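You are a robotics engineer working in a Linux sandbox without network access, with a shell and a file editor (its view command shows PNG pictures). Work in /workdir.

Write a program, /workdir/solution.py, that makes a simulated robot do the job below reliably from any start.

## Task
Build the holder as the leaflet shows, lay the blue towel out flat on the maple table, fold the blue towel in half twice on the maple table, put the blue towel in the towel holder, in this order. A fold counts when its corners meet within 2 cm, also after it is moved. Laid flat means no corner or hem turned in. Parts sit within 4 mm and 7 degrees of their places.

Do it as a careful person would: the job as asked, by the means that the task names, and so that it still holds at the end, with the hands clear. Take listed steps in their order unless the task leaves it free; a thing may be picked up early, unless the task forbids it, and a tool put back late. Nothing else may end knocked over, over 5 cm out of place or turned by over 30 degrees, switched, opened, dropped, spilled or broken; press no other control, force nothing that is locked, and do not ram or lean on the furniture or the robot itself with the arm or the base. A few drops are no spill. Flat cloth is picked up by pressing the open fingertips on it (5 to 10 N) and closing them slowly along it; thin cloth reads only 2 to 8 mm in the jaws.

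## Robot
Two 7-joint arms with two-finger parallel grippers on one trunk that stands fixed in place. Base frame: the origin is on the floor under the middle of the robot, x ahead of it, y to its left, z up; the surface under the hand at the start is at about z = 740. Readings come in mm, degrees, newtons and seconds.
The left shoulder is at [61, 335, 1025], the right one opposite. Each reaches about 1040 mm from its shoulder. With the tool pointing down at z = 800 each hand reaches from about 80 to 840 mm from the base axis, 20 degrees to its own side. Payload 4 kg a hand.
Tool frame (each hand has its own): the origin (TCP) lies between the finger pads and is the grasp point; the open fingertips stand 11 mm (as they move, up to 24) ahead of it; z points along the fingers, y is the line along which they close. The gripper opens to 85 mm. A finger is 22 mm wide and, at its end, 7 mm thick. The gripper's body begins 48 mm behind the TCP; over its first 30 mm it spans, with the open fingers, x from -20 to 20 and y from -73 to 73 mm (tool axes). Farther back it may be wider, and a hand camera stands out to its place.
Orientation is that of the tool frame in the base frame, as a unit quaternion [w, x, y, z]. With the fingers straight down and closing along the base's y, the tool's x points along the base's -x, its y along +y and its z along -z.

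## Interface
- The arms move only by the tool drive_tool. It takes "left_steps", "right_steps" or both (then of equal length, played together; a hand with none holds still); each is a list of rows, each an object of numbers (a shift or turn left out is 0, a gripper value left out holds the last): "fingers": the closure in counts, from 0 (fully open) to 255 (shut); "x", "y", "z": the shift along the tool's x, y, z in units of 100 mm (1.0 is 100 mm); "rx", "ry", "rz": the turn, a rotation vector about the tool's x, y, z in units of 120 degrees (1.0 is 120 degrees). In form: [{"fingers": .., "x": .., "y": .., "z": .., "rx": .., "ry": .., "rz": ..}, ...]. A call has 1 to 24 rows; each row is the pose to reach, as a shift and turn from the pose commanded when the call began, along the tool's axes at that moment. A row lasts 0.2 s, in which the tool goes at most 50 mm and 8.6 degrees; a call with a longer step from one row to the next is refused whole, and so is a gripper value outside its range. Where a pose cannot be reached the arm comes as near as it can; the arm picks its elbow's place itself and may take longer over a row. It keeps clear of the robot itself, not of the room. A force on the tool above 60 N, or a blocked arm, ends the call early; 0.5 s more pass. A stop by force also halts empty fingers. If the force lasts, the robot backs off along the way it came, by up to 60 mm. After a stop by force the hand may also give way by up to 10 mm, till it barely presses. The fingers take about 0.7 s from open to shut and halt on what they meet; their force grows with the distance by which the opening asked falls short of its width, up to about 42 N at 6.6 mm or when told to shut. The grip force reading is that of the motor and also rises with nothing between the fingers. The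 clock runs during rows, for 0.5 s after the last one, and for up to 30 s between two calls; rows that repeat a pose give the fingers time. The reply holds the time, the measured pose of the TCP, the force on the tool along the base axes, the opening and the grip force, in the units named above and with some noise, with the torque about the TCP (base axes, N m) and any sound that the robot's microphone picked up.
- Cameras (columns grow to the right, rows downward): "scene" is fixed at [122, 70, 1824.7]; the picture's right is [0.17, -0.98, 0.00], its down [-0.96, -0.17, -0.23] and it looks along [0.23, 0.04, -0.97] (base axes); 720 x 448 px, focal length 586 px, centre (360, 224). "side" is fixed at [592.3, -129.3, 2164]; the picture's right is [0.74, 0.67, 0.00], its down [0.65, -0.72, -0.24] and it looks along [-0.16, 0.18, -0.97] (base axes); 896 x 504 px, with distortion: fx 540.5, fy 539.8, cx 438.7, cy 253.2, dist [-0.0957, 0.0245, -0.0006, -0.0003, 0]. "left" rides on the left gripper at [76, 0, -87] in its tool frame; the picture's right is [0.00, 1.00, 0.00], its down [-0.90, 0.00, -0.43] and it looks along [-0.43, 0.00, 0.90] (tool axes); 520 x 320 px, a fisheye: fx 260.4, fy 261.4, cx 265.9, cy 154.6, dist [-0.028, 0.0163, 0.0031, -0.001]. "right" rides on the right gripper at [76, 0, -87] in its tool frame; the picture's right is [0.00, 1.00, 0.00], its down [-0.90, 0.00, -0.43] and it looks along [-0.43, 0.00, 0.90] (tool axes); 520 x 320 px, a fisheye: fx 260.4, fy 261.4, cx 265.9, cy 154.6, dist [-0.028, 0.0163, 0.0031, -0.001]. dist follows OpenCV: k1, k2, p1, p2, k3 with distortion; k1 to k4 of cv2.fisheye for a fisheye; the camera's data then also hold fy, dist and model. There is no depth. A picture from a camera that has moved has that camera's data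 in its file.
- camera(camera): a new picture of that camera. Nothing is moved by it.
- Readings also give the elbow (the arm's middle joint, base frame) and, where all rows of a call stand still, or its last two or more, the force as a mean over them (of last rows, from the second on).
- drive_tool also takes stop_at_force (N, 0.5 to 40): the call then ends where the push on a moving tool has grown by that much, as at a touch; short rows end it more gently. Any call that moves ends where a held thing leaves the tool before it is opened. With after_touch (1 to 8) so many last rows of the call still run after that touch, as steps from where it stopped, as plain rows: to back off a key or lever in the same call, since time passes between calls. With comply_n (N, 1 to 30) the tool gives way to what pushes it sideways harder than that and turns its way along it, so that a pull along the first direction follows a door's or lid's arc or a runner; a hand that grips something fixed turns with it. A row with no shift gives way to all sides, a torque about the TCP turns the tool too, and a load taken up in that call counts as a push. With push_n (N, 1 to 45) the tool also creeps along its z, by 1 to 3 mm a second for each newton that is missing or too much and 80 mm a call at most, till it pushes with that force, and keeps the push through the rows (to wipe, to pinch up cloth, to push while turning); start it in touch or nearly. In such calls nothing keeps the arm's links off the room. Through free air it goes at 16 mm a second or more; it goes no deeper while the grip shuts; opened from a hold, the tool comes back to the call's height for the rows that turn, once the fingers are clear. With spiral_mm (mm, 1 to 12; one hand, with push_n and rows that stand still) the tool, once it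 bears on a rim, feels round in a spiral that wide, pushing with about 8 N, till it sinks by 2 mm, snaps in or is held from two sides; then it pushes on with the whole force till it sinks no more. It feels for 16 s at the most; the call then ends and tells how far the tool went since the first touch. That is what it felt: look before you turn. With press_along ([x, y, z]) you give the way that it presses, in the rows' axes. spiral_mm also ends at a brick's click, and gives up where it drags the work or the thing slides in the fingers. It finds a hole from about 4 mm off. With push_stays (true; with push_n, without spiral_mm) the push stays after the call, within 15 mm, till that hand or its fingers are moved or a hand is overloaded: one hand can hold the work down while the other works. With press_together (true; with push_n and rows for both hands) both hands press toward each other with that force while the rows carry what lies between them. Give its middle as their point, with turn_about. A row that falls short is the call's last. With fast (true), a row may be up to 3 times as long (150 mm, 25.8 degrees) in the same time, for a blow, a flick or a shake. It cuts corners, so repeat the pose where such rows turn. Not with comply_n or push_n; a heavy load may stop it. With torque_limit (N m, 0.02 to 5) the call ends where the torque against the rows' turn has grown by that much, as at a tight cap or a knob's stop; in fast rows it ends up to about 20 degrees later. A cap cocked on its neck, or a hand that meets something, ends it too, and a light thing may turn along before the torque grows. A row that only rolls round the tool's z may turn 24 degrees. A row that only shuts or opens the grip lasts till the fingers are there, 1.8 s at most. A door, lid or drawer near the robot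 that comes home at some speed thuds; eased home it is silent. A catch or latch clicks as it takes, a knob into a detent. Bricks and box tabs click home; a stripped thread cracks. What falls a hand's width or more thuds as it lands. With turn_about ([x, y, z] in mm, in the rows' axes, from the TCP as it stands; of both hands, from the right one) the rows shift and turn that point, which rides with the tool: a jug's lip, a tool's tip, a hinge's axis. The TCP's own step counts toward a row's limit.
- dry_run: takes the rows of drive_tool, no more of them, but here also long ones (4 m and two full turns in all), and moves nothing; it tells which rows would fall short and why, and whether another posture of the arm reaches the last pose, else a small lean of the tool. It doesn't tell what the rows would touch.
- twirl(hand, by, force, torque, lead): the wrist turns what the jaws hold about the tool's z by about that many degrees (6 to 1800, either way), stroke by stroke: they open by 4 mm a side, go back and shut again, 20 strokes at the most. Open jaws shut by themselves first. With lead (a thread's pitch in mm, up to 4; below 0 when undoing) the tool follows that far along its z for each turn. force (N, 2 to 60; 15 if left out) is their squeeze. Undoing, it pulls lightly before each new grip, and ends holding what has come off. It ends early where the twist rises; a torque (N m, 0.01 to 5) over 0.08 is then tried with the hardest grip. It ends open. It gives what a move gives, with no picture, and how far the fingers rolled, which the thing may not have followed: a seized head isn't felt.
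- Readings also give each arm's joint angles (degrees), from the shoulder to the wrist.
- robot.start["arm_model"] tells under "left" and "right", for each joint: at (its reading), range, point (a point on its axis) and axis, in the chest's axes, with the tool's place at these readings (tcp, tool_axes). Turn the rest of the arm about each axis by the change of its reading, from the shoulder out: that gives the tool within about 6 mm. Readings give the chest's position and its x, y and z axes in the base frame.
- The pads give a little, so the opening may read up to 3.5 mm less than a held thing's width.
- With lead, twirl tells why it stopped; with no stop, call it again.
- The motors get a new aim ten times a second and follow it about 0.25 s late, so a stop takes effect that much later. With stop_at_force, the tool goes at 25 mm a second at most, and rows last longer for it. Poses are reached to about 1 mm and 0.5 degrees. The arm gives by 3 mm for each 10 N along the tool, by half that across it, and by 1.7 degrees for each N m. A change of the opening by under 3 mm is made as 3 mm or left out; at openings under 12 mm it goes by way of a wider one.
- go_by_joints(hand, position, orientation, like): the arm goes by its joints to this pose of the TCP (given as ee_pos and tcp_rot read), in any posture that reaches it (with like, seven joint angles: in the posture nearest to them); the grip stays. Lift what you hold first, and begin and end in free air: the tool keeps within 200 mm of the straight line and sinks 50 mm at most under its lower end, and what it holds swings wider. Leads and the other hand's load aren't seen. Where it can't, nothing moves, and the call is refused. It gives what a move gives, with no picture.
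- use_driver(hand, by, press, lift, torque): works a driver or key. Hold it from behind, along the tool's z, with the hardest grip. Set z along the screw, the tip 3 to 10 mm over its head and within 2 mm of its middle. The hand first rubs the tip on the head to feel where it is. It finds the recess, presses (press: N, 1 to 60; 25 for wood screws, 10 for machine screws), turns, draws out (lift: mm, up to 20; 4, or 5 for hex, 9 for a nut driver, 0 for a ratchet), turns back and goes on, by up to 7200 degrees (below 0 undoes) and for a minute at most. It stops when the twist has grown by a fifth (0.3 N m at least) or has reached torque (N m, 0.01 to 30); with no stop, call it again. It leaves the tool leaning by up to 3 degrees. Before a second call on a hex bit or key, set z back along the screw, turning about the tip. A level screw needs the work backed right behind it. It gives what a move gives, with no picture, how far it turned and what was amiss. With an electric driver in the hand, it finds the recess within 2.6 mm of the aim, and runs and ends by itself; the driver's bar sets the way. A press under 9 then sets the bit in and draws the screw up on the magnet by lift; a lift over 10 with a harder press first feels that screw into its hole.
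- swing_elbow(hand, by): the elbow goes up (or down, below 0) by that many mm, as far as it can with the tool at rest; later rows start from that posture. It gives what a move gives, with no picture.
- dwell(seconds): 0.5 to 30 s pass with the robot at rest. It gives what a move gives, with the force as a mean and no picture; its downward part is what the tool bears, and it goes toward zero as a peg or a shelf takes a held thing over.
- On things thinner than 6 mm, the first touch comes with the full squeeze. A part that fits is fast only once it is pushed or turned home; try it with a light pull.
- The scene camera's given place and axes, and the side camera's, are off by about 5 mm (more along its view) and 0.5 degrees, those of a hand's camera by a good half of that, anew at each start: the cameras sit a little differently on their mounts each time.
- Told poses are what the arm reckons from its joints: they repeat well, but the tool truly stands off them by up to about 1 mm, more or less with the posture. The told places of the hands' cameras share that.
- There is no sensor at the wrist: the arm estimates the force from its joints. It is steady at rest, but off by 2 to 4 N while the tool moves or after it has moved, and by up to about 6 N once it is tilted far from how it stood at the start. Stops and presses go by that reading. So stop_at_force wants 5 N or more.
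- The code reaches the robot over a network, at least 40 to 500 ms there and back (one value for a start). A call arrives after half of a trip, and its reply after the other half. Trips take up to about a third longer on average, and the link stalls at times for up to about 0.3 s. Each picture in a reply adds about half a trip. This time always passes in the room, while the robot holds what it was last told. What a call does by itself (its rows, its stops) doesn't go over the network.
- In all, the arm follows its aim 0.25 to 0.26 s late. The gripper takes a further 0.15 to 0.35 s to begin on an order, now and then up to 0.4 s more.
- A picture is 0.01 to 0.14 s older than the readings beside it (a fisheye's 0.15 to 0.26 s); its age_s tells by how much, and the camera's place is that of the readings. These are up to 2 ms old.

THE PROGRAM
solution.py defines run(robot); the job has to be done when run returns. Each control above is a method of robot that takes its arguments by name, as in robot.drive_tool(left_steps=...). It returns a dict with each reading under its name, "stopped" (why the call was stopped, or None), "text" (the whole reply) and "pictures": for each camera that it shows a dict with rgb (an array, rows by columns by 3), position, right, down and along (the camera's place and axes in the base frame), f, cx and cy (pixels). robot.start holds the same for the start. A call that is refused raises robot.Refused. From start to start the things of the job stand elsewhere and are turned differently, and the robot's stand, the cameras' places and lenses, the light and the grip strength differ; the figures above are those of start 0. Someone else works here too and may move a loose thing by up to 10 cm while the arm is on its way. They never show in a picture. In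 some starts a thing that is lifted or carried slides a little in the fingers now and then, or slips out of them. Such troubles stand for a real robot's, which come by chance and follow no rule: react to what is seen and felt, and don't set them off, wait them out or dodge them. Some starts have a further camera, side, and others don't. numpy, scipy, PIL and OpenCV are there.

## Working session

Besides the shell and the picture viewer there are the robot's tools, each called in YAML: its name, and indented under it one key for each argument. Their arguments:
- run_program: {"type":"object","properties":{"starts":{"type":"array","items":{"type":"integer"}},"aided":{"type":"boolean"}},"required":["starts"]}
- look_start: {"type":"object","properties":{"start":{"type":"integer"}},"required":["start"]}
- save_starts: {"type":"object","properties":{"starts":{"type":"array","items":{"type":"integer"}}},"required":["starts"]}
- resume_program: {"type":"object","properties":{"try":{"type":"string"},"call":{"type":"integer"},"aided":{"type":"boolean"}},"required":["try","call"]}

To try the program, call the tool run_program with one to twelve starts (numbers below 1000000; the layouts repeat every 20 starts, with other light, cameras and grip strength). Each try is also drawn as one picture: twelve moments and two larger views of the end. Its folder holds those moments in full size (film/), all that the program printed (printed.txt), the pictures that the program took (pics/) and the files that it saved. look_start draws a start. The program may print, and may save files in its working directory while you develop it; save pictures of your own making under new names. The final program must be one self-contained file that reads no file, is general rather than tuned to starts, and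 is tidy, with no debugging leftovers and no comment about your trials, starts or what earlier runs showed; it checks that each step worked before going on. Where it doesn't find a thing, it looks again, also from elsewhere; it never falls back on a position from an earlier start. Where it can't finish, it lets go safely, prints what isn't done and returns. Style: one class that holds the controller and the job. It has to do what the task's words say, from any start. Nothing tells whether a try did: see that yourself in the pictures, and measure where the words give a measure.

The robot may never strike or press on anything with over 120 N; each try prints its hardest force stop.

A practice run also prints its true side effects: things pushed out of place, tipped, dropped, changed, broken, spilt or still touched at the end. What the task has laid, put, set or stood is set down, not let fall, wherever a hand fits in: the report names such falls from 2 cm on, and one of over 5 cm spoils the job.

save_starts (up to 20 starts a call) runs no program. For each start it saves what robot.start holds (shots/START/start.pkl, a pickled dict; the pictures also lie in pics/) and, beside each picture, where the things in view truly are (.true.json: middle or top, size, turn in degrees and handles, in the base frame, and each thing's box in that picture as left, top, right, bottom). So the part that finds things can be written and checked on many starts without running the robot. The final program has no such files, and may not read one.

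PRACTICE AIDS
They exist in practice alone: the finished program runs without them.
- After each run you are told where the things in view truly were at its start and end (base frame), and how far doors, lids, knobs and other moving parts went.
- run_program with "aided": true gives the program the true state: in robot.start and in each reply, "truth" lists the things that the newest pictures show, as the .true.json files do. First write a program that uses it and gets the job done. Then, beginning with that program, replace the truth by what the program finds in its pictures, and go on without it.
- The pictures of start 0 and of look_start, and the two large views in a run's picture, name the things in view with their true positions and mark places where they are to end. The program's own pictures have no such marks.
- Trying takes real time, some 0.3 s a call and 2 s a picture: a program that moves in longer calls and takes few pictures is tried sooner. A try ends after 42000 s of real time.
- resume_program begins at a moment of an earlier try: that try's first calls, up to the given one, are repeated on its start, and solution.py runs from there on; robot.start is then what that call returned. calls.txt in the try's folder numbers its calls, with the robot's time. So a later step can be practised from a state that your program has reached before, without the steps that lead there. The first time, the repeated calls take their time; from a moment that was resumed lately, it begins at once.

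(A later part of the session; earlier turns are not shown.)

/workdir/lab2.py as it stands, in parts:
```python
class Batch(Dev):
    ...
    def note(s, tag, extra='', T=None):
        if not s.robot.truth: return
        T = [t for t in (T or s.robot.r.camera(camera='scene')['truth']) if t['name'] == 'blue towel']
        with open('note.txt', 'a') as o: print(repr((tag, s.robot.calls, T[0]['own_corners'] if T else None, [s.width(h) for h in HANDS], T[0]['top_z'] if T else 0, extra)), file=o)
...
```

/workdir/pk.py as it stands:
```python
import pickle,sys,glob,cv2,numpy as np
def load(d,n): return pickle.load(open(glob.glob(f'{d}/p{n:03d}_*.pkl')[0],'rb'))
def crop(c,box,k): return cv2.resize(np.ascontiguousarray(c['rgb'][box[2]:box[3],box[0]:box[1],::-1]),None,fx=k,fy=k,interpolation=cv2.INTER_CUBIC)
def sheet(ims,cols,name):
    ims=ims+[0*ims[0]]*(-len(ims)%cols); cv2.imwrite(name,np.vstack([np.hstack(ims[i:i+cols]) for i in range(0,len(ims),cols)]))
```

run_program:
  starts: [392,393,394,395,396,397,398,399,400,401,402,403]
  aided: true

```text
start 392: the program ran to its end; ended at 333 s after 162 calls; force stops 0; side effects: none; picture: runs/088_start392/film.png
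truly, at the start (base frame, mm): towel holder middle [376.0, -229.0, 749.0], turned -81.0 degrees; side slat middle [381.0, 508.0, 782.0], turned -91.0 degrees; side slat middle [380.0, 468.0, 782.0], turned -91.0 degrees; cross slat middle [380.0, 428.0, 786.0], turned -91.0 degrees; blue towel middle [382.0, 136.0, 761.0], its own corners [[458.0, 46.0, 741.0], [402.0, 133.0, 741.0], [352.0, 297.0, 741.0], [470.0, 141.0, 741.0]], 27% lying open; maple table top [585.0, 120.0, 740.0], turned -90.0 degrees; towel holder top [358.0, -232.0, 759.0], turned -81.0 degrees; slat board middle [380.0, 468.0, 754.0], turned -91.0 degrees; towel holder leaflet middle [707.0, 120.0, 873.0], turned -88.0 degrees
truly, at the end (base frame, mm): towel holder middle [376.0, -229.0, 749.0], turned -81.0 degrees; side slat middle [381.0, 508.0, 782.0], turned -91.0 degrees; side slat middle [380.0, 468.0, 782.0], turned -91.0 degrees; cross slat middle [380.0, 428.0, 786.0], turned -91.0 degrees; blue towel middle [354.0, -222.0, 763.0], its own corners [[254.0, -160.0, 760.0], [259.0, -171.0, 760.0], [258.0, -181.0, 760.0], [252.0, -163.0, 763.0]], 26% lying open; maple table top [585.0, 120.0, 740.0], turned -90.0 degrees; towel holder top [358.0, -232.0, 759.0], turned -81.0 degrees; slat board middle [380.0, 468.0, 754.0], turned -91.0 degrees

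start 393: the program ran to its end; ended at 368 s after 160 calls; force stops 0; side effects: none; picture: runs/088_start393/film.png
truly, at the start (base frame, mm): towel holder middle [407.0, -124.0, 749.0], turned -103.0 degrees; side slat middle [367.0, 609.0, 782.0], turned -94.0 degrees; side slat middle [364.0, 569.0, 782.0], turned -94.0 degrees; cross slat middle [361.0, 529.0, 786.0], turned -94.0 degrees; blue towel middle [382.0, 236.0, 761.0], its own corners [[458.0, 146.0, 741.0], [402.0, 233.0, 741.0], [352.0, 397.0, 741.0], [470.0, 241.0, 741.0]], 27% lying open; maple table top [585.0, 220.0, 740.0], turned -90.0 degrees; towel holder top [389.0, -120.0, 759.0], turned -103.0 degrees; slat board middle [364.0, 569.0, 754.0], turned -94.0 degrees; towel holder leaflet middle [692.0, 206.0, 873.0], turned -90.0 degrees
truly, at the end (base frame, mm): towel holder middle [407.0, -124.0, 749.0], turned -103.0 degrees; side slat middle [367.0, 609.0, 782.0], turned -94.0 degrees; side slat middle [364.0, 569.0, 782.0], turned -94.0 degrees; cross slat middle [361.0, 529.0, 786.0], turned -94.0 degrees; blue towel middle [388.0, -109.0, 763.0], its own corners [[316.0, -14.0, 760.0], [320.0, -27.0, 760.0], [314.0, -34.0, 760.0], [315.0, -17.0, 763.0]], 27% lying open; maple table top [585.0, 220.0, 740.0], turned -90.0 degrees; towel holder top [389.0, -120.0, 759.0], turned -103.0 degrees; slat board middle [364.0, 569.0, 754.0], turned -94.0 degrees

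start 394: the program ran to its end; ended at 346 s after 160 calls; force stops 0; side effects: none; picture: runs/088_start394/film.png
truly, at the start (base frame, mm): towel holder middle [355.0, -202.0, 749.0], turned -91.0 degrees; side slat middle [362.0, 506.0, 782.0], turned -94.0 degrees; side slat middle [359.0, 466.0, 782.0], turned -94.0 degrees; cross slat middle [356.0, 426.0, 786.0], turned -94.0 degrees; blue towel middle [382.0, 136.0, 761.0], its own corners [[458.0, 46.0, 741.0], [402.0, 133.0, 741.0], [352.0, 297.0, 741.0], [470.0, 141.0, 741.0]], 27% lying open; maple table top [585.0, 120.0, 740.0], turned -90.0 degrees; towel holder top [337.0, -202.0, 759.0], turned -91.0 degrees; towel holder leaflet middle [688.0, 108.0, 873.0], turned -99.0 degrees; slat board middle [359.0, 466.0, 754.0], turned -94.0 degrees
truly, at the end (base frame, mm): towel holder middle [355.0, -202.0, 749.0], turned -91.0 degrees; side slat middle [362.0, 506.0, 782.0], turned -94.0 degrees; side slat middle [359.0, 466.0, 782.0], turned -94.0 degrees; cross slat middle [356.0, 426.0, 786.0], turned -94.0 degrees; blue towel middle [337.0, -191.0, 763.0], its own corners [[245.0, -116.0, 761.0], [249.0, -127.0, 760.0], [245.0, -135.0, 760.0], [248.0, -117.0, 763.0]], 26% lying open; maple table top [585.0, 120.0, 740.0], turned -90.0 degrees; towel holder top [337.0, -202.0, 759.0], turned -91.0 degrees; slat board middle [359.0, 466.0, 754.0], turned -94.0 degrees

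start 395: the program ran to its end; ended at 373 s after 164 calls; force stops 0; side effects: none; picture: runs/088_start395/film.png
truly, at the start (base frame, mm): towel holder middle [367.0, -256.0, 749.0], turned -93.0 degrees; side slat middle [417.0, 450.0, 782.0], turned -102.0 degrees; side slat middle [409.0, 411.0, 782.0], turned -102.0 degrees; cross slat middle [401.0, 372.0, 786.0], turned -102.0 degrees; blue towel middle [382.0, 86.0, 761.0], its own corners [[458.0, -4.0, 741.0], [402.0, 83.0, 741.0], [352.0, 247.0, 741.0], [470.0, 91.0, 741.0]], 27% lying open; maple table top [585.0, 70.0, 740.0], turned -90.0 degrees; towel holder top [349.0, -256.0, 759.0], turned -93.0 degrees; slat board middle [409.0, 411.0, 754.0], turned -102.0 degrees; towel holder leaflet middle [714.0, 58.0, 873.0], turned -87.0 degrees; filter base middle [867.0, 510.0, 772.0], turned -90.0 degrees
truly, at the end (base frame, mm): towel holder middle [367.0, -256.0, 749.0], turned -93.0 degrees; side slat middle [417.0, 450.0, 782.0], turned -102.0 degrees; side slat middle [409.0, 411.0, 782.0], turned -102.0 degrees; cross slat middle [401.0, 372.0, 786.0], turned -102.0 degrees; blue towel middle [409.0, 207.0, 754.0], its own corners [[300.0, 98.0, 743.0], [281.0, 300.0, 741.0], [463.0, 295.0, 741.0], [533.0, 268.0, 741.0]], 36% lying open; maple table top [585.0, 70.0, 740.0], turned -90.0 degrees; towel holder top [349.0, -256.0, 759.0], turned -93.0 degrees; towel holder leaflet middle [714.0, 58.0, 873.0], turned -87.0 degrees; slat board middle [409.0, 411.0, 754.0], turned -102.0 degrees

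start 396: the program ran to its end; ended at 348 s after 162 calls; force stops 0; side effects: none; picture: runs/088_start396/film.png
truly, at the start (base frame, mm): towel holder middle [393.0, -196.0, 749.0], turned -99.0 degrees; side slat middle [383.0, 507.0, 782.0], turned -89.0 degrees; side slat middle [384.0, 467.0, 782.0], turned -89.0 degrees; cross slat middle [385.0, 427.0, 786.0], turned -89.0 degrees; blue towel middle [382.0, 136.0, 761.0], its own corners [[458.0, 46.0, 741.0], [402.0, 133.0, 741.0], [352.0, 297.0, 741.0], [470.0, 141.0, 741.0]], 27% lying open; maple table top [585.0, 120.0, 740.0], turned -90.0 degrees; towel holder top [375.0, -194.0, 759.0], turned -99.0 degrees; slat board middle [384.0, 467.0, 754.0], turned -89.0 degrees; towel holder leaflet middle [693.0, 110.0, 873.0], turned -94.0 degrees
truly, at the end (base frame, mm): towel holder middle [393.0, -196.0, 749.0], turned -99.0 degrees; side slat middle [383.0, 507.0, 782.0], turned -89.0 degrees; side slat middle [384.0, 467.0, 782.0], turned -89.0 degrees; cross slat middle [385.0, 427.0, 786.0], turned -89.0 degrees; blue towel middle [373.0, -184.0, 763.0], its own corners [[293.0, -96.0, 760.0], [297.0, -108.0, 760.0], [288.0, -115.0, 760.0], [292.0, -99.0, 762.0]], 27% lying open; maple table top [585.0, 120.0, 740.0], turned -90.0 degrees; towel holder top [375.0, -194.0, 759.0], turned -99.0 degrees; slat board middle [384.0, 467.0, 754.0], turned -89.0 degrees

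start 397: the program ran to its end; ended at 334 s after 160 calls; force stops 0; side effects: none; picture: runs/088_start397/film.png
truly, at the start (base frame, mm): towel holder middle [375.0, -128.0, 749.0], turned -90.0 degrees; side slat middle [371.0, 607.0, 782.0], turned -89.0 degrees; side slat middle [372.0, 567.0, 782.0], turned -89.0 degrees; cross slat middle [373.0, 527.0, 786.0], turned -89.0 degrees; blue towel middle [382.0, 236.0, 761.0], its own corners [[458.0, 146.0, 741.0], [402.0, 233.0, 741.0], [352.0, 397.0, 741.0], [470.0, 241.0, 741.0]], 27% lying open; maple table top [585.0, 220.0, 740.0], turned -90.0 degrees; towel holder top [357.0, -128.0, 759.0], turned -90.0 degrees; slat board middle [372.0, 567.0, 754.0], turned -89.0 degrees; towel holder leaflet middle [686.0, 216.0, 873.0], turned -86.0 degrees
truly, at the end (base frame, mm): towel holder middle [375.0, -128.0, 749.0], turned -90.0 degrees; side slat middle [371.0, 607.0, 782.0], turned -89.0 degrees; side slat middle [372.0, 567.0, 782.0], turned -89.0 degrees; cross slat middle [373.0, 527.0, 786.0], turned -89.0 degrees; blue towel middle [353.0, -116.0, 763.0], its own corners [[263.0, -40.0, 761.0], [265.0, -55.0, 761.0], [263.0, -59.0, 760.0], [266.0, -42.0, 763.0]], 26% lying open; maple table top [585.0, 220.0, 740.0], turned -90.0 degrees; towel holder top [357.0, -128.0, 759.0], turned -90.0 degrees; slat board middle [372.0, 567.0, 754.0], turned -89.0 degrees

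start 398: the program ran to its end; ended at 372 s after 173 calls; force stops 0; side effects: none; picture: runs/088_start398/film.png
truly, at the start (base frame, mm): towel holder middle [354.0, -227.0, 749.0], turned -94.0 degrees; side slat middle [403.0, 502.0, 782.0], turned -100.0 degrees; side slat middle [396.0, 462.0, 782.0], turned -100.0 degrees; cross slat middle [389.0, 423.0, 786.0], turned -100.0 degrees; blue towel middle [382.0, 136.0, 761.0], its own corners [[458.0, 46.0, 741.0], [402.0, 133.0, 741.0], [352.0, 297.0, 741.0], [470.0, 141.0, 741.0]], 27% lying open; maple table top [585.0, 120.0, 740.0], turned -90.0 degrees; towel holder top [336.0, -226.0, 759.0], turned -94.0 degrees; slat board middle [396.0, 462.0, 754.0], turned -100.0 degrees; towel holder leaflet middle [701.0, 141.0, 873.0], turned -87.0 degrees
truly, at the end (base frame, mm): towel holder middle [354.0, -227.0, 749.0], turned -94.0 degrees; side slat middle [403.0, 502.0, 782.0], turned -100.0 degrees; side slat middle [396.0, 462.0, 782.0], turned -100.0 degrees; cross slat middle [389.0, 423.0, 786.0], turned -100.0 degrees; blue towel middle [375.0, 93.0, 750.0], its own corners [[319.0, 124.0, 741.0], [258.0, 118.0, 741.0], [324.0, 200.0, 746.0], [369.0, 220.0, 741.0]], 33% lying open; maple table top [585.0, 120.0, 740.0], turned -90.0 degrees; towel holder top [336.0, -226.0, 759.0], turned -94.0 degrees; towel holder leaflet middle [701.0, 141.0, 873.0], turned -87.0 degrees; slat board middle [396.0, 462.0, 754.0], turned -100.0 degrees

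start 399: the program ran to its end; ended at 357 s after 188 calls; force stops 0; side effects: none; picture: runs/088_start399/film.png
truly, at the start (base frame, mm): towel holder middle [386.0, -159.0, 749.0], turned -91.0 degrees; side slat middle [380.0, 559.0, 782.0], turned -82.0 degrees; side slat middle [386.0, 519.0, 782.0], turned -82.0 degrees; cross slat middle [391.0, 480.0, 786.0], turned -82.0 degrees; blue towel middle [382.0, 186.0, 761.0], its own corners [[458.0, 96.0, 741.0], [402.0, 183.0, 741.0], [352.0, 347.0, 741.0], [470.0, 191.0, 741.0]], 27% lying open; maple table top [585.0, 170.0, 740.0], turned -90.0 degrees; towel holder top [368.0, -158.0, 759.0], turned -91.0 degrees; slat board middle [386.0, 519.0, 754.0], turned -82.0 degrees; towel holder leaflet middle [693.0, 176.0, 873.0], turned -95.0 degrees
truly, at the end (base frame, mm): towel holder middle [386.0, -159.0, 749.0], turned -91.0 degrees; side slat middle [380.0, 559.0, 782.0], turned -82.0 degrees; side slat middle [386.0, 519.0, 782.0], turned -82.0 degrees; cross slat middle [391.0, 480.0, 786.0], turned -82.0 degrees; blue towel middle [363.0, -154.0, 763.0], its own corners [[269.0, -79.0, 763.0], [275.0, -88.0, 762.0], [274.0, -98.0, 760.0], [267.0, -98.0, 764.0]], 27% lying open; maple table top [585.0, 170.0, 740.0], turned -90.0 degrees; towel holder top [368.0, -158.0, 759.0], turned -91.0 degrees; towel holder leaflet middle [693.0, 176.0, 873.0], turned -95.0 degrees; slat board middle [386.0, 519.0, 754.0], turned -82.0 degrees

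start 400: the program ran to its end; ended at 316 s after 160 calls; force stops 0; side effects: none; picture: runs/088_start400/film.png
truly, at the start (base frame, mm): towel holder middle [388.0, -211.0, 749.0], turned -78.0 degrees; side slat middle [363.0, 501.0, 782.0], turned -94.0 degrees; side slat middle [360.0, 461.0, 782.0], turned -94.0 degrees; cross slat middle [357.0, 422.0, 786.0], turned -94.0 degrees; blue towel middle [382.0, 136.0, 761.0], its own corners [[458.0, 46.0, 741.0], [402.0, 133.0, 741.0], [352.0, 297.0, 741.0], [470.0, 141.0, 741.0]], 27% lying open; maple table top [585.0, 120.0, 740.0], turned -90.0 degrees; towel holder top [370.0, -214.0, 759.0], turned -78.0 degrees; slat board middle [360.0, 461.0, 754.0], turned -94.0 degrees; towel holder leaflet middle [696.0, 138.0, 873.0], turned -88.0 degrees
truly, at the end (base frame, mm): towel holder middle [388.0, -211.0, 749.0], turned -78.0 degrees; side slat middle [363.0, 501.0, 782.0], turned -94.0 degrees; side slat middle [360.0, 461.0, 782.0], turned -94.0 degrees; cross slat middle [357.0, 422.0, 786.0], turned -94.0 degrees; blue towel middle [367.0, -204.0, 763.0], its own corners [[261.0, -152.0, 761.0], [271.0, -157.0, 760.0], [268.0, -170.0, 760.0], [258.0, -155.0, 762.0]], 27% lying open; maple table top [585.0, 120.0, 740.0], turned -90.0 degrees; towel holder top [370.0, -214.0, 759.0], turned -78.0 degrees; slat board middle [360.0, 461.0, 754.0], turned -94.0 degrees

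start 401: the program ran to its end; ended at 323 s after 161 calls; force stops 0; side effects: none; picture: runs/088_start401/film.png
truly, at the start (base frame, mm): towel holder middle [401.0, -213.0, 749.0], turned -107.0 degrees; side slat middle [402.0, 501.0, 782.0], turned -97.0 degrees; side slat middle [397.0, 461.0, 782.0], turned -97.0 degrees; cross slat middle [392.0, 422.0, 786.0], turned -97.0 degrees; blue towel middle [382.0, 136.0, 761.0], its own corners [[458.0, 46.0, 741.0], [402.0, 133.0, 741.0], [352.0, 297.0, 741.0], [470.0, 141.0, 741.0]], 27% lying open; maple table top [585.0, 120.0, 740.0], turned -90.0 degrees; towel holder top [384.0, -208.0, 759.0], turned -107.0 degrees; slat board middle [397.0, 461.0, 754.0], turned -97.0 degrees; towel holder leaflet middle [716.0, 138.0, 873.0], turned -93.0 degrees
truly, at the end (base frame, mm): towel holder middle [401.0, -213.0, 749.0], turned -107.0 degrees; side slat middle [402.0, 501.0, 782.0], turned -97.0 degrees; side slat middle [397.0, 461.0, 782.0], turned -97.0 degrees; cross slat middle [392.0, 422.0, 786.0], turned -97.0 degrees; blue towel middle [385.0, -199.0, 763.0], its own corners [[320.0, -101.0, 762.0], [320.0, -114.0, 761.0], [316.0, -117.0, 760.0], [320.0, -104.0, 763.0]], 27% lying open; maple table top [585.0, 120.0, 740.0], turned -90.0 degrees; towel holder top [384.0, -208.0, 759.0], turned -107.0 degrees; slat board middle [397.0, 461.0, 754.0], turned -97.0 degrees

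start 402: the program ran to its end; ended at 383 s after 184 calls; force stops 0; side effects: none; picture: runs/088_start402/film.png
truly, at the start (base frame, mm): towel holder middle [371.0, -204.0, 749.0], turned -99.0 degrees; side slat middle [383.0, 508.0, 782.0], turned -76.0 degrees; side slat middle [392.0, 469.0, 782.0], turned -76.0 degrees; cross slat middle [402.0, 430.0, 786.0], turned -76.0 degrees; blue towel middle [382.0, 136.0, 761.0], its own corners [[458.0, 46.0, 741.0], [402.0, 133.0, 741.0], [352.0, 297.0, 741.0], [470.0, 141.0, 741.0]], 27% lying open; maple table top [585.0, 120.0, 740.0], turned -90.0 degrees; towel holder top [353.0, -201.0, 759.0], turned -99.0 degrees; slat board middle [392.0, 469.0, 754.0], turned -76.0 degrees; towel holder leaflet middle [717.0, 127.0, 873.0], turned -93.0 degrees
truly, at the end (base frame, mm): towel holder middle [371.0, -204.0, 749.0], turned -99.0 degrees; side slat middle [383.0, 508.0, 782.0], turned -76.0 degrees; side slat middle [392.0, 469.0, 782.0], turned -76.0 degrees; cross slat middle [402.0, 430.0, 786.0], turned -76.0 degrees; blue towel middle [353.0, -189.0, 763.0], its own corners [[276.0, -98.0, 760.0], [279.0, -114.0, 760.0], [273.0, -120.0, 760.0], [275.0, -100.0, 763.0]], 27% lying open; maple table top [585.0, 120.0, 740.0], turned -90.0 degrees; towel holder top [353.0, -201.0, 759.0], turned -99.0 degrees; slat board middle [392.0, 469.0, 754.0], turned -76.0 degrees

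start 403: the program ran to its end; ended at 374 s after 180 calls; force stops 0; side effects: none; picture: runs/088_start403/film.png
truly, at the start (base frame, mm): towel holder middle [382.0, -221.0, 749.0], turned -105.0 degrees; side slat middle [395.0, 503.0, 782.0], turned -90.0 degrees; side slat middle [395.0, 463.0, 782.0], turned -90.0 degrees; cross slat middle [395.0, 423.0, 786.0], turned -90.0 degrees; blue towel middle [382.0, 136.0, 761.0], its own corners [[458.0, 46.0, 741.0], [402.0, 133.0, 741.0], [352.0, 297.0, 741.0], [470.0, 141.0, 741.0]], 27% lying open; maple table top [585.0, 120.0, 740.0], turned -90.0 degrees; towel holder top [365.0, -216.0, 759.0], turned -105.0 degrees; slat board middle [395.0, 463.0, 754.0], turned -90.0 degrees; towel holder leaflet middle [701.0, 96.0, 873.0], turned -98.0 degrees; filter base middle [876.0, 559.0, 772.0], turned -100.0 degrees
truly, at the end (base frame, mm): towel holder middle [382.0, -221.0, 749.0], turned -105.0 degrees; side slat middle [395.0, 503.0, 782.0], turned -90.0 degrees; side slat middle [395.0, 463.0, 782.0], turned -90.0 degrees; cross slat middle [395.0, 423.0, 786.0], turned -90.0 degrees; blue towel middle [412.0, 160.0, 741.0], its own corners [[568.0, -24.0, 741.0], [309.0, -25.0, 758.0], [261.0, 347.0, 743.0], [528.0, 364.0, 741.0]], 99% lying open; maple table top [585.0, 120.0, 740.0], turned -90.0 degrees; towel holder top [365.0, -216.0, 759.0], turned -105.0 degrees; towel holder leaflet middle [701.0, 96.0, 873.0], turned -98.0 degrees; slat board middle [395.0, 463.0, 754.0], turned -90.0 degrees
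```

```bash
cd /workdir; python nd.py 88
```

```text
392 (8,20,11.5) atO#30 40 atO#61 8 
  at1#86 D6 8 at2 -1,2/1,3 4|279,195,279,194 w6.3/4.5 h[4,8,10] 
   at4#127 M22 c1:0,-6 c2:2,-2 c3:19,5 t18 5|136,197,140,199 w6.3/3.9 h[5,10,5] 
   4free#147 M21 c1:5,-11 c2:4,-21 c3:-2,-3 t37 
   at5#154 M21 c1:5,-11 c2:4,-21 c3:-2,-3 t37 6|201,141,200,142
393 (11,15,12) atO#28 39 atO#59 15 
  at1#84 D7 6 at2 1,0/1,3 3|275,198,278,193 w5.5/4.0 h[4,8,8] 
   at4#125 M21 c1:0,-7 c2:2,-4 c3:17,4 t18 4|136,198,137,199 w5.5/4.8 h[5,10,4] 
   4free#145 M20 c1:4,-13 c2:-2,-20 c3:-1,-3 t37 
   at5#152 M20 c1:4,-13 c2:-2,-20 c3:-1,-3 t37 3|201,141,198,139
394 (8,28,12) atO#28 38 atO#59 7 
  at1#84 D13 6 at2 -2,-2/-2,4 3|274,197,280,197 w5.2/3.5 h[4,4,9] 
   at4#125 M19 c1:0,-5 c2:0,1 c3:16,2 t18 4|134,198,139,201 w5.5/4.5 h[5,7,4] 
   4free#145 M19 c1:4,-11 c2:0,-19 c3:3,-1 t37 
   at5#152 M19 c1:4,-11 c2:0,-19 c3:3,-1 t37 5|201,141,196,142
395 (9,-4,-4) atO#28 39 atO#59 10 
  at1#84 D3 7 at2 3,0/3,3 4|278,196,278,194 w2.5/3.6 h[0,39,39] atO#126 64 atO#161 47
396 (8,20,11.5) atO#29 38 atO#60 10 
  at1#85 D12 5 at2 -1,3/-4,5 3|276,198,278,196 w6.0/3.6 h[4,2,8] 
   at4#127 M22 c1:1,-7 c2:-1,0 c3:19,4 t19 3|138,198,139,197 w6.0/4.0 h[4,5,5] 
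   4free#147 M20 c1:4,-12 c2:-5,-19 c3:-1,-3 t38 
   at5#154 M20 c1:4,-12 c2:-5,-19 c3:-1,-3 t38 5|200,139,199,142
397 (11,15,12) atO#28 33 atO#59 16 
  at1#84 D8 8 at2 0,-1/1,4 4|278,195,278,197 w5.1/3.7 h[5,7,9] 
   at4#125 M17 c1:1,-5 c2:1,-1 c3:15,2 t17 3|136,196,138,198 w5.1/4.1 h[4,8,6] 
   4free#145 M19 c1:2,-15 c2:0,-19 c3:3,-2 t36 
   at5#152 M19 c1:2,-15 c2:0,-19 c3:3,-2 t36 3|199,140,195,140
398 (8,28,12) atO#32 43 atO#64 21 
  at1#89 D11 11 at2 2,0/2,0 7|275,197,280,195 w2.9/3.6 h[0,41,39] atO#130 59 atO#149 55 atO#170 65
399 (9,-4,-4) atO#28 39 atO#59 6 
  at1#84 D7 6 at2 -2,1/-2,1 4|278,199,277,195 w3.9/3.6 h[2,6,24] 
   at3#125 M34 c1:-1,-8 c2:-1,-6 c3:29,6 t28 10|135,198,140,203 w3.9/3.9 h[2,8,20] 
   at4#146 M31 c1:-1,-8 c2:1,-7 c3:28,4 t28 6|136,198,139,203 w3.9/3.9 h[2,9,20] 
   4free#166 M20 c1:6,-9 c2:5,-19 c3:-2,-19 t36 
   at5#173 M20 c1:6,-9 c2:5,-19 c3:-2,-19 t36 5|197,137,203,153 
   atF#177 M20 c1:6,-9 c2:5,-19 c3:-2,-19 t36 8|204,147,209,162
400 (8,20,11.5) atO#28 38 atO#59 11 
  at1#84 D2 6 at2 1,2/-2,1 3|275,197,278,195 w4.7/4.0 h[3,6,9] 
   at4#125 M22 c1:0,-5 c2:1,-3 c3:18,7 t19 5|133,196,137,200 w6.1/4.0 h[3,9,5] 
   4free#145 M19 c1:10,-5 c2:7,-18 c3:-3,-3 t37 
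   at5#152 M19 c1:10,-5 c2:7,-18 c3:-3,-3 t37 6|200,141,201,141
401 (11,15,12) atO#28 37 atO#59 28 
  at1#84 D4 5 at2 0,1/-2,1 4|274,198,278,196 w6.1/3.4 h[5,8,8] 
   at4#126 M21 c1:0,-5 c2:0,-3 c3:16,4 t18 3|136,200,137,199 w6.8/4.2 h[5,9,4] 
   4free#146 M17 c1:0,-13 c2:-4,-16 c3:0,-3 t37 
   at5#153 M17 c1:0,-13 c2:-4,-16 c3:0,-3 t37 4|200,140,198,141
402 (8,28,12) atO#28 36 atO#59 17 
  at1#84 D7 7 at2 -1,3/-2,4 7|277,197,275,194 w5.0/4.0 h[7,7,10] 
   at3#125 M24 c1:3,-9 c2:4,-5 c3:18,6 t20 6|137,198,140,199 w5.3/3.6 h[7,9,5] 
   at4#146 M19 c1:4,-12 c2:5,-7 c3:10,1 t21 5|139,198,138,198 w5.6/3.6 h[8,11,5] 
   4free#166 M22 c1:3,-16 c2:-3,-22 c3:-1,-2 t36 
   at5#173 M22 c1:3,-16 c2:-3,-22 c3:-1,-2 t36 3|202,139,197,142
403 (9,-4,-4) atO#28 36 atO#59 6 atO#84 15 atO#109 18 atO#132 16 atO#157 17 atO#180 17
```

```bash
cd /workdir; python - <<'E'
import glob,numpy as np
for d in sorted(glob.glob('runs/088_start*')):
    o=[d[-3:]]
    for l in open(d+'/note.txt'):
        tag,calls,c,w,top,ex=eval(l)
        if tag in('2hung','2low','4hung','4low','4free') and c: c=np.array(c); o.append(tag+' '+' '.join(','.join(f'{x:.0f}' for x in v) for v in c[1:]-c[0]))
    print(*o,sep=' | ')
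E
for n in 403 398; do grep -v "^BEGIN\|^swung" runs/088_start$n/say.txt | cut -c1-190 | sed 's/ #[0-9]* t[0-9]*([0-9]*)//; s/  */ /g' | head -22; done
python - <<'E'
from pk import *
ims=[crop(load('runs/088_start403',p),(130,460,10,220),1.3) for p in (14,16,18,20,22,24)]+[crop(load('runs/088_start398',p),(130,460,10,220),1.3) for p in (16,18)]+[crop(load('runs/088_start399',16),(130,460,10,220),1.3)]
sheet(ims,3,'v/a.png')
E
```

```text
392 | 2hung -16,-4,4 -21,0,8 1,-2,10 | 2low 0,-6,3 2,-2,9 19,5,0 | 4hung -7,-5,5 -11,-1,10 2,0,5 | 4low 6,-11,0 5,-21,0 -2,-5,3 | 4free 5,-11,0 4,-21,0 -2,-3,3
393 | 2hung -24,-7,4 -32,-6,8 3,-2,8 | 2low -1,-7,3 2,-4,11 17,5,-1 | 4hung -10,-8,5 -17,-6,10 3,-3,4 | 4low 5,-12,0 -1,-20,0 -1,-2,3 | 4free 4,-13,0 -2,-20,0 -1,-3,3
394 | 2hung -20,-5,4 -22,1,4 9,-3,9 | 2low -1,-5,7 -1,1,10 16,2,-1 | 4hung -13,-6,5 -15,1,7 3,-5,4 | 4low 4,-10,-1 0,-18,-1 3,-1,2 | 4free 4,-11,-1 0,-19,-1 3,-1,2
395 | 2hung -66,-8,0 -28,56,39 -11,59,39 | 2low -29,10,1 31,95,8 43,101,0
396 | 2hung -20,-6,4 -22,-3,2 9,-2,8 | 2low 0,-7,7 -2,0,10 18,4,1 | 4hung -12,-7,4 -13,0,5 1,-2,5 | 4low 4,-11,0 -4,-19,0 -1,-3,2 | 4free 4,-12,0 -5,-19,0 -1,-3,2
397 | 2hung -26,-5,5 -31,-1,7 0,0,9 | 2low 0,-4,4 0,0,9 14,2,-1 | 4hung -18,-6,4 -20,0,8 1,-2,6 | 4low 3,-15,0 1,-19,-1 3,-2,2 | 4free 2,-15,0 0,-19,-1 3,-2,2
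398 | 2hung -92,-16,0 -50,50,41 -24,47,39 | 2low -59,-10,0 4,76,4 38,93,6
399 | 2hung -30,-6,2 -40,-4,6 -2,5,24 | 2low -1,-7,2 -1,-5,9 29,6,0 | 4hung -4,-8,2 -13,-6,9 0,0,20 | 4low 6,-8,-1 6,-17,-3 -1,-19,1 | 4free 6,-9,-1 5,-19,-3 -2,-19,1
400 | 2hung -20,-3,3 -31,-1,6 0,5,9 | 2low 0,-6,2 1,-4,9 18,6,0 | 4hung -10,-5,3 -19,-1,9 1,1,5 | 4low 11,-5,-1 8,-17,-1 -2,-4,1 | 4free 10,-5,-1 7,-18,-1 -3,-3,1
401 | 2hung -28,-5,5 -35,-5,8 6,-1,8 | 2low 0,-6,6 0,-4,11 16,4,0 | 4hung -14,-7,5 -22,-7,9 1,-3,4 | 4low 0,-13,0 -3,-16,-1 0,-3,2 | 4free 0,-13,-1 -4,-16,-2 0,-3,1
402 | 2hung -16,-10,7 -16,-5,7 11,0,10 | 2low 4,-10,11 4,-5,15 18,5,0 | 4hung -14,-13,8 -16,-6,11 3,-2,5 | 4low 4,-16,0 -2,-22,0 0,-2,2 | 4free 3,-16,0 -3,-22,0 -1,-2,3
403
SEE p13 stray 36 sides [155. 220. 120. 225.] mid [385. 161.] | open 0.27 top 811 L 96 171 S 103 196 D 272 68 [[458,46,1],[402,133,1],[352,297,1],[470,141,1]] 
270.0 [362. 298.] 0.40 a-56 i-146 [468. 142.] 1.00 a114 i-156 
gap 139 stopped l: [ 328.1 164.9 1145.3] F[3.6, 0.9, -0.1] w3.3 r: [ 470.6 166. 1145.9] F[-4.2, -0.9, -0.6] w2.3
SEE p15 stray 6 sides [211. 383. 256. 388.] mid [405. 164.] | open 0.84 top 770 L 393 346 S 209 250 D 460 406 [[521,-39,1],[316,2,1],[268,345,3],[518,354,1]] 
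390.0 [516. 352.] 1.00 a-84 i-174 [520. -34.] 1.00 a84 i174 
gap 298 l: [ 400.7 312.9 1023.6] F[1.1, -0.8, -0.8] w3.3 r: [ 399.6 15.3 1022.3] F[-1.0, 0.4, 0.2] w2.3
SEE p17 stray 15 sides [269. 388. 276. 391.] mid [393. 171.] | open 0.98 top 761 L 390 379 S 261 269 D 477 457 [[528,-30,1],[268,-11,21],[265,368,6],[534,360,1]] 
390.0 [532. 356.] 1.00 a-90 i180 [528. -26.] 1.00 a90 i180 
gap 298 l: [ 399.1 313.6 1023.2] F[1.4, -0.3, -0.3] w3.3 r: [ 400.5 15.2 1023.1] F[-0.9, 0.1, 0.2] w2.3
SEE p19 stray 18 sides [271. 389. 275. 390.] mid [392. 169.] | open 0.99 top 756 L 392 375 S 250 269 D 478 447 [[528,-31,1],[279,-9,16],[260,365,4],[529,361,1]] 
270.0 [260. 364.] 0.97 a-0 i-90 [528. 358.] 1.00 a180 i-90 
gap 178 l: [ 311.7 164.6 1145.7] F[2.8, 2.8, -0.7] w2.6 r: [ 488.2 164.3 1146.1] F[-1.7, 0.0, -0.3] w2.6
SEE p21 stray 16 sides [274. 384. 274. 388.] mid [410. 158.] | open 0.99 top 757 L 389 372 S 258 269 D 480 445 [[562,-28,1],[305,-24,17],[260,345,4],[529,360,1]] 
390.0 [528. 358.] 1.00 a-84 i-174 [562. -26.] 1.00 a90 i180 
gap 298 l: [ 399.2 312.7 1023. ] F[1.8, -0.9, -0.1] w2.6 r: [ 400.8 16. 1022.9] F[-0.1, -0.3, 0.0] w2.3
SEE p23 stray 17 sides [272. 389. 273. 393.] mid [392. 168.] | open 0.99 top 757 L 393 379 S 257 269 D 483 451 [[527,-35,1],[272,-10,17],[263,369,4],[532,358,1]] 
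270.0 [262. 364.] 1.00 a-0 i-90 [530. 356.] 1.00 a180 i-90 
gap 178 l: [ 311.8 164.4 1145.5] F[3.6, 2.8, -1.3] w2.6 r: [ 488.8 164.8 1145.8] F[-2.9, -0.1, 1.2] w2.3
SEE p25 stray 17 sides [274. 382. 274. 388.] mid [412. 161.] | open 0.99 top 758 L 390 375 S 260 268 D 482 447 [[568,-24,1],[309,-25,18],[261,347,3],[528,364,1]] 
SEE p12 stray 43 sides [161. 249. 106. 222.] mid [383. 160.] | open 0.27 top 811 L 96 171 S 103 196 D 272 68 [[458,46,1],[402,133,1],[352,297,1],[470,141,1]] 
270.0 [362. 298.] 0.40 a-56 i-146 [466. 144.] 1.00 a120 i-150 
gap 137 stopped l: [ 329.4 136.1 1146.3] F[-1.2, -2.8, 0.3] w2.9 r: [ 470.6 137. 1146.6] F[-4.0, 2.9, -1.5] w2.9
SEE p14 stray 21 sides [216. 392. 243. 381.] mid [405. 136.] | open 0.82 top 774 L 393 351 S 189 210 D 431 411 [[521,-63,1],[334,-35,1],[313,315,1],[522,330,1]] 
390.0 [518. 328.] 0.84 a-90 i180 [520. -60.] 1.00 a90 i180 
gap 298 l: [ 400.7 285.1 1023.3] F[-3.2, -5.1, -0.1] w2.9 r: [ 400.3 -12.8 1023.1] F[-0.8, 3.3, -2.2] w2.9
SEE p16 stray 11 sides [271. 391. 275. 394.] mid [393. 142.] | open 0.99 top 753 L 390 381 S 263 268 D 473 463 [[528,-57,1],[266,-42,11],[269,339,13],[537,333,1]] 
askew 10 
SEE p18 stray 7 sides [275. 197. 280. 195.] mid [410. 103.] | open 0.5 top 754 L 3 13 S 272 272 D 270 274 [[548,200,1],[276,195,1],[278,195,14],[550,200,3]] 
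centre [410.8 4.5] [411.4 200.5] outline [409.9 4.5] [409.8 200.5] 
SEE p21 stray 59 sides [166. 206. 209. 208.] mid [368. 97.] | open 0.33 top 769 L 96 104 S 61 35 D 74 137 [[312,117,1],[252,107,1],[314,191,5],[344,208,1]] 
270.0 [252. 106.] 0.59 a30 i-60 [456. 198.] 0.88 a174 i-96 
SLIPPED l: [340.3 559.4 961.9] F[-1.6, -2.9, 1.2] w85.1 r: [424.2 192.4 737.8] F[-1.4, 1.8, 5.3] w53.2
SEE p23 stray 55 sides [166. 207. 209. 206.] mid [368. 99.] | open 0.33 top 770 L 96 98 S 62 38 D 71 134 [[313,118,1],[252,110,1],[310,189,6],[342,209,1]] 
270.0 [252. 108.] 0.61 a30 i-60 [458. 202.] 0.93 a180 i-90 
SLIPPED l: [301.4 240.2 915.8] F[-2.4, -3.5, 1.1] w48.1 r: [424.6 190.1 776.4] F[-2.1, 1.9, -1.5] w5.1
SEE p25 stray 65 sides [163. 204. 215. 206.] mid [375. 104.] | open 0.33 top 771 L 108 105 S 61 49 D 76 151 [[319,124,1],[258,118,1],[324,200,6],[369,220,1]] 
```

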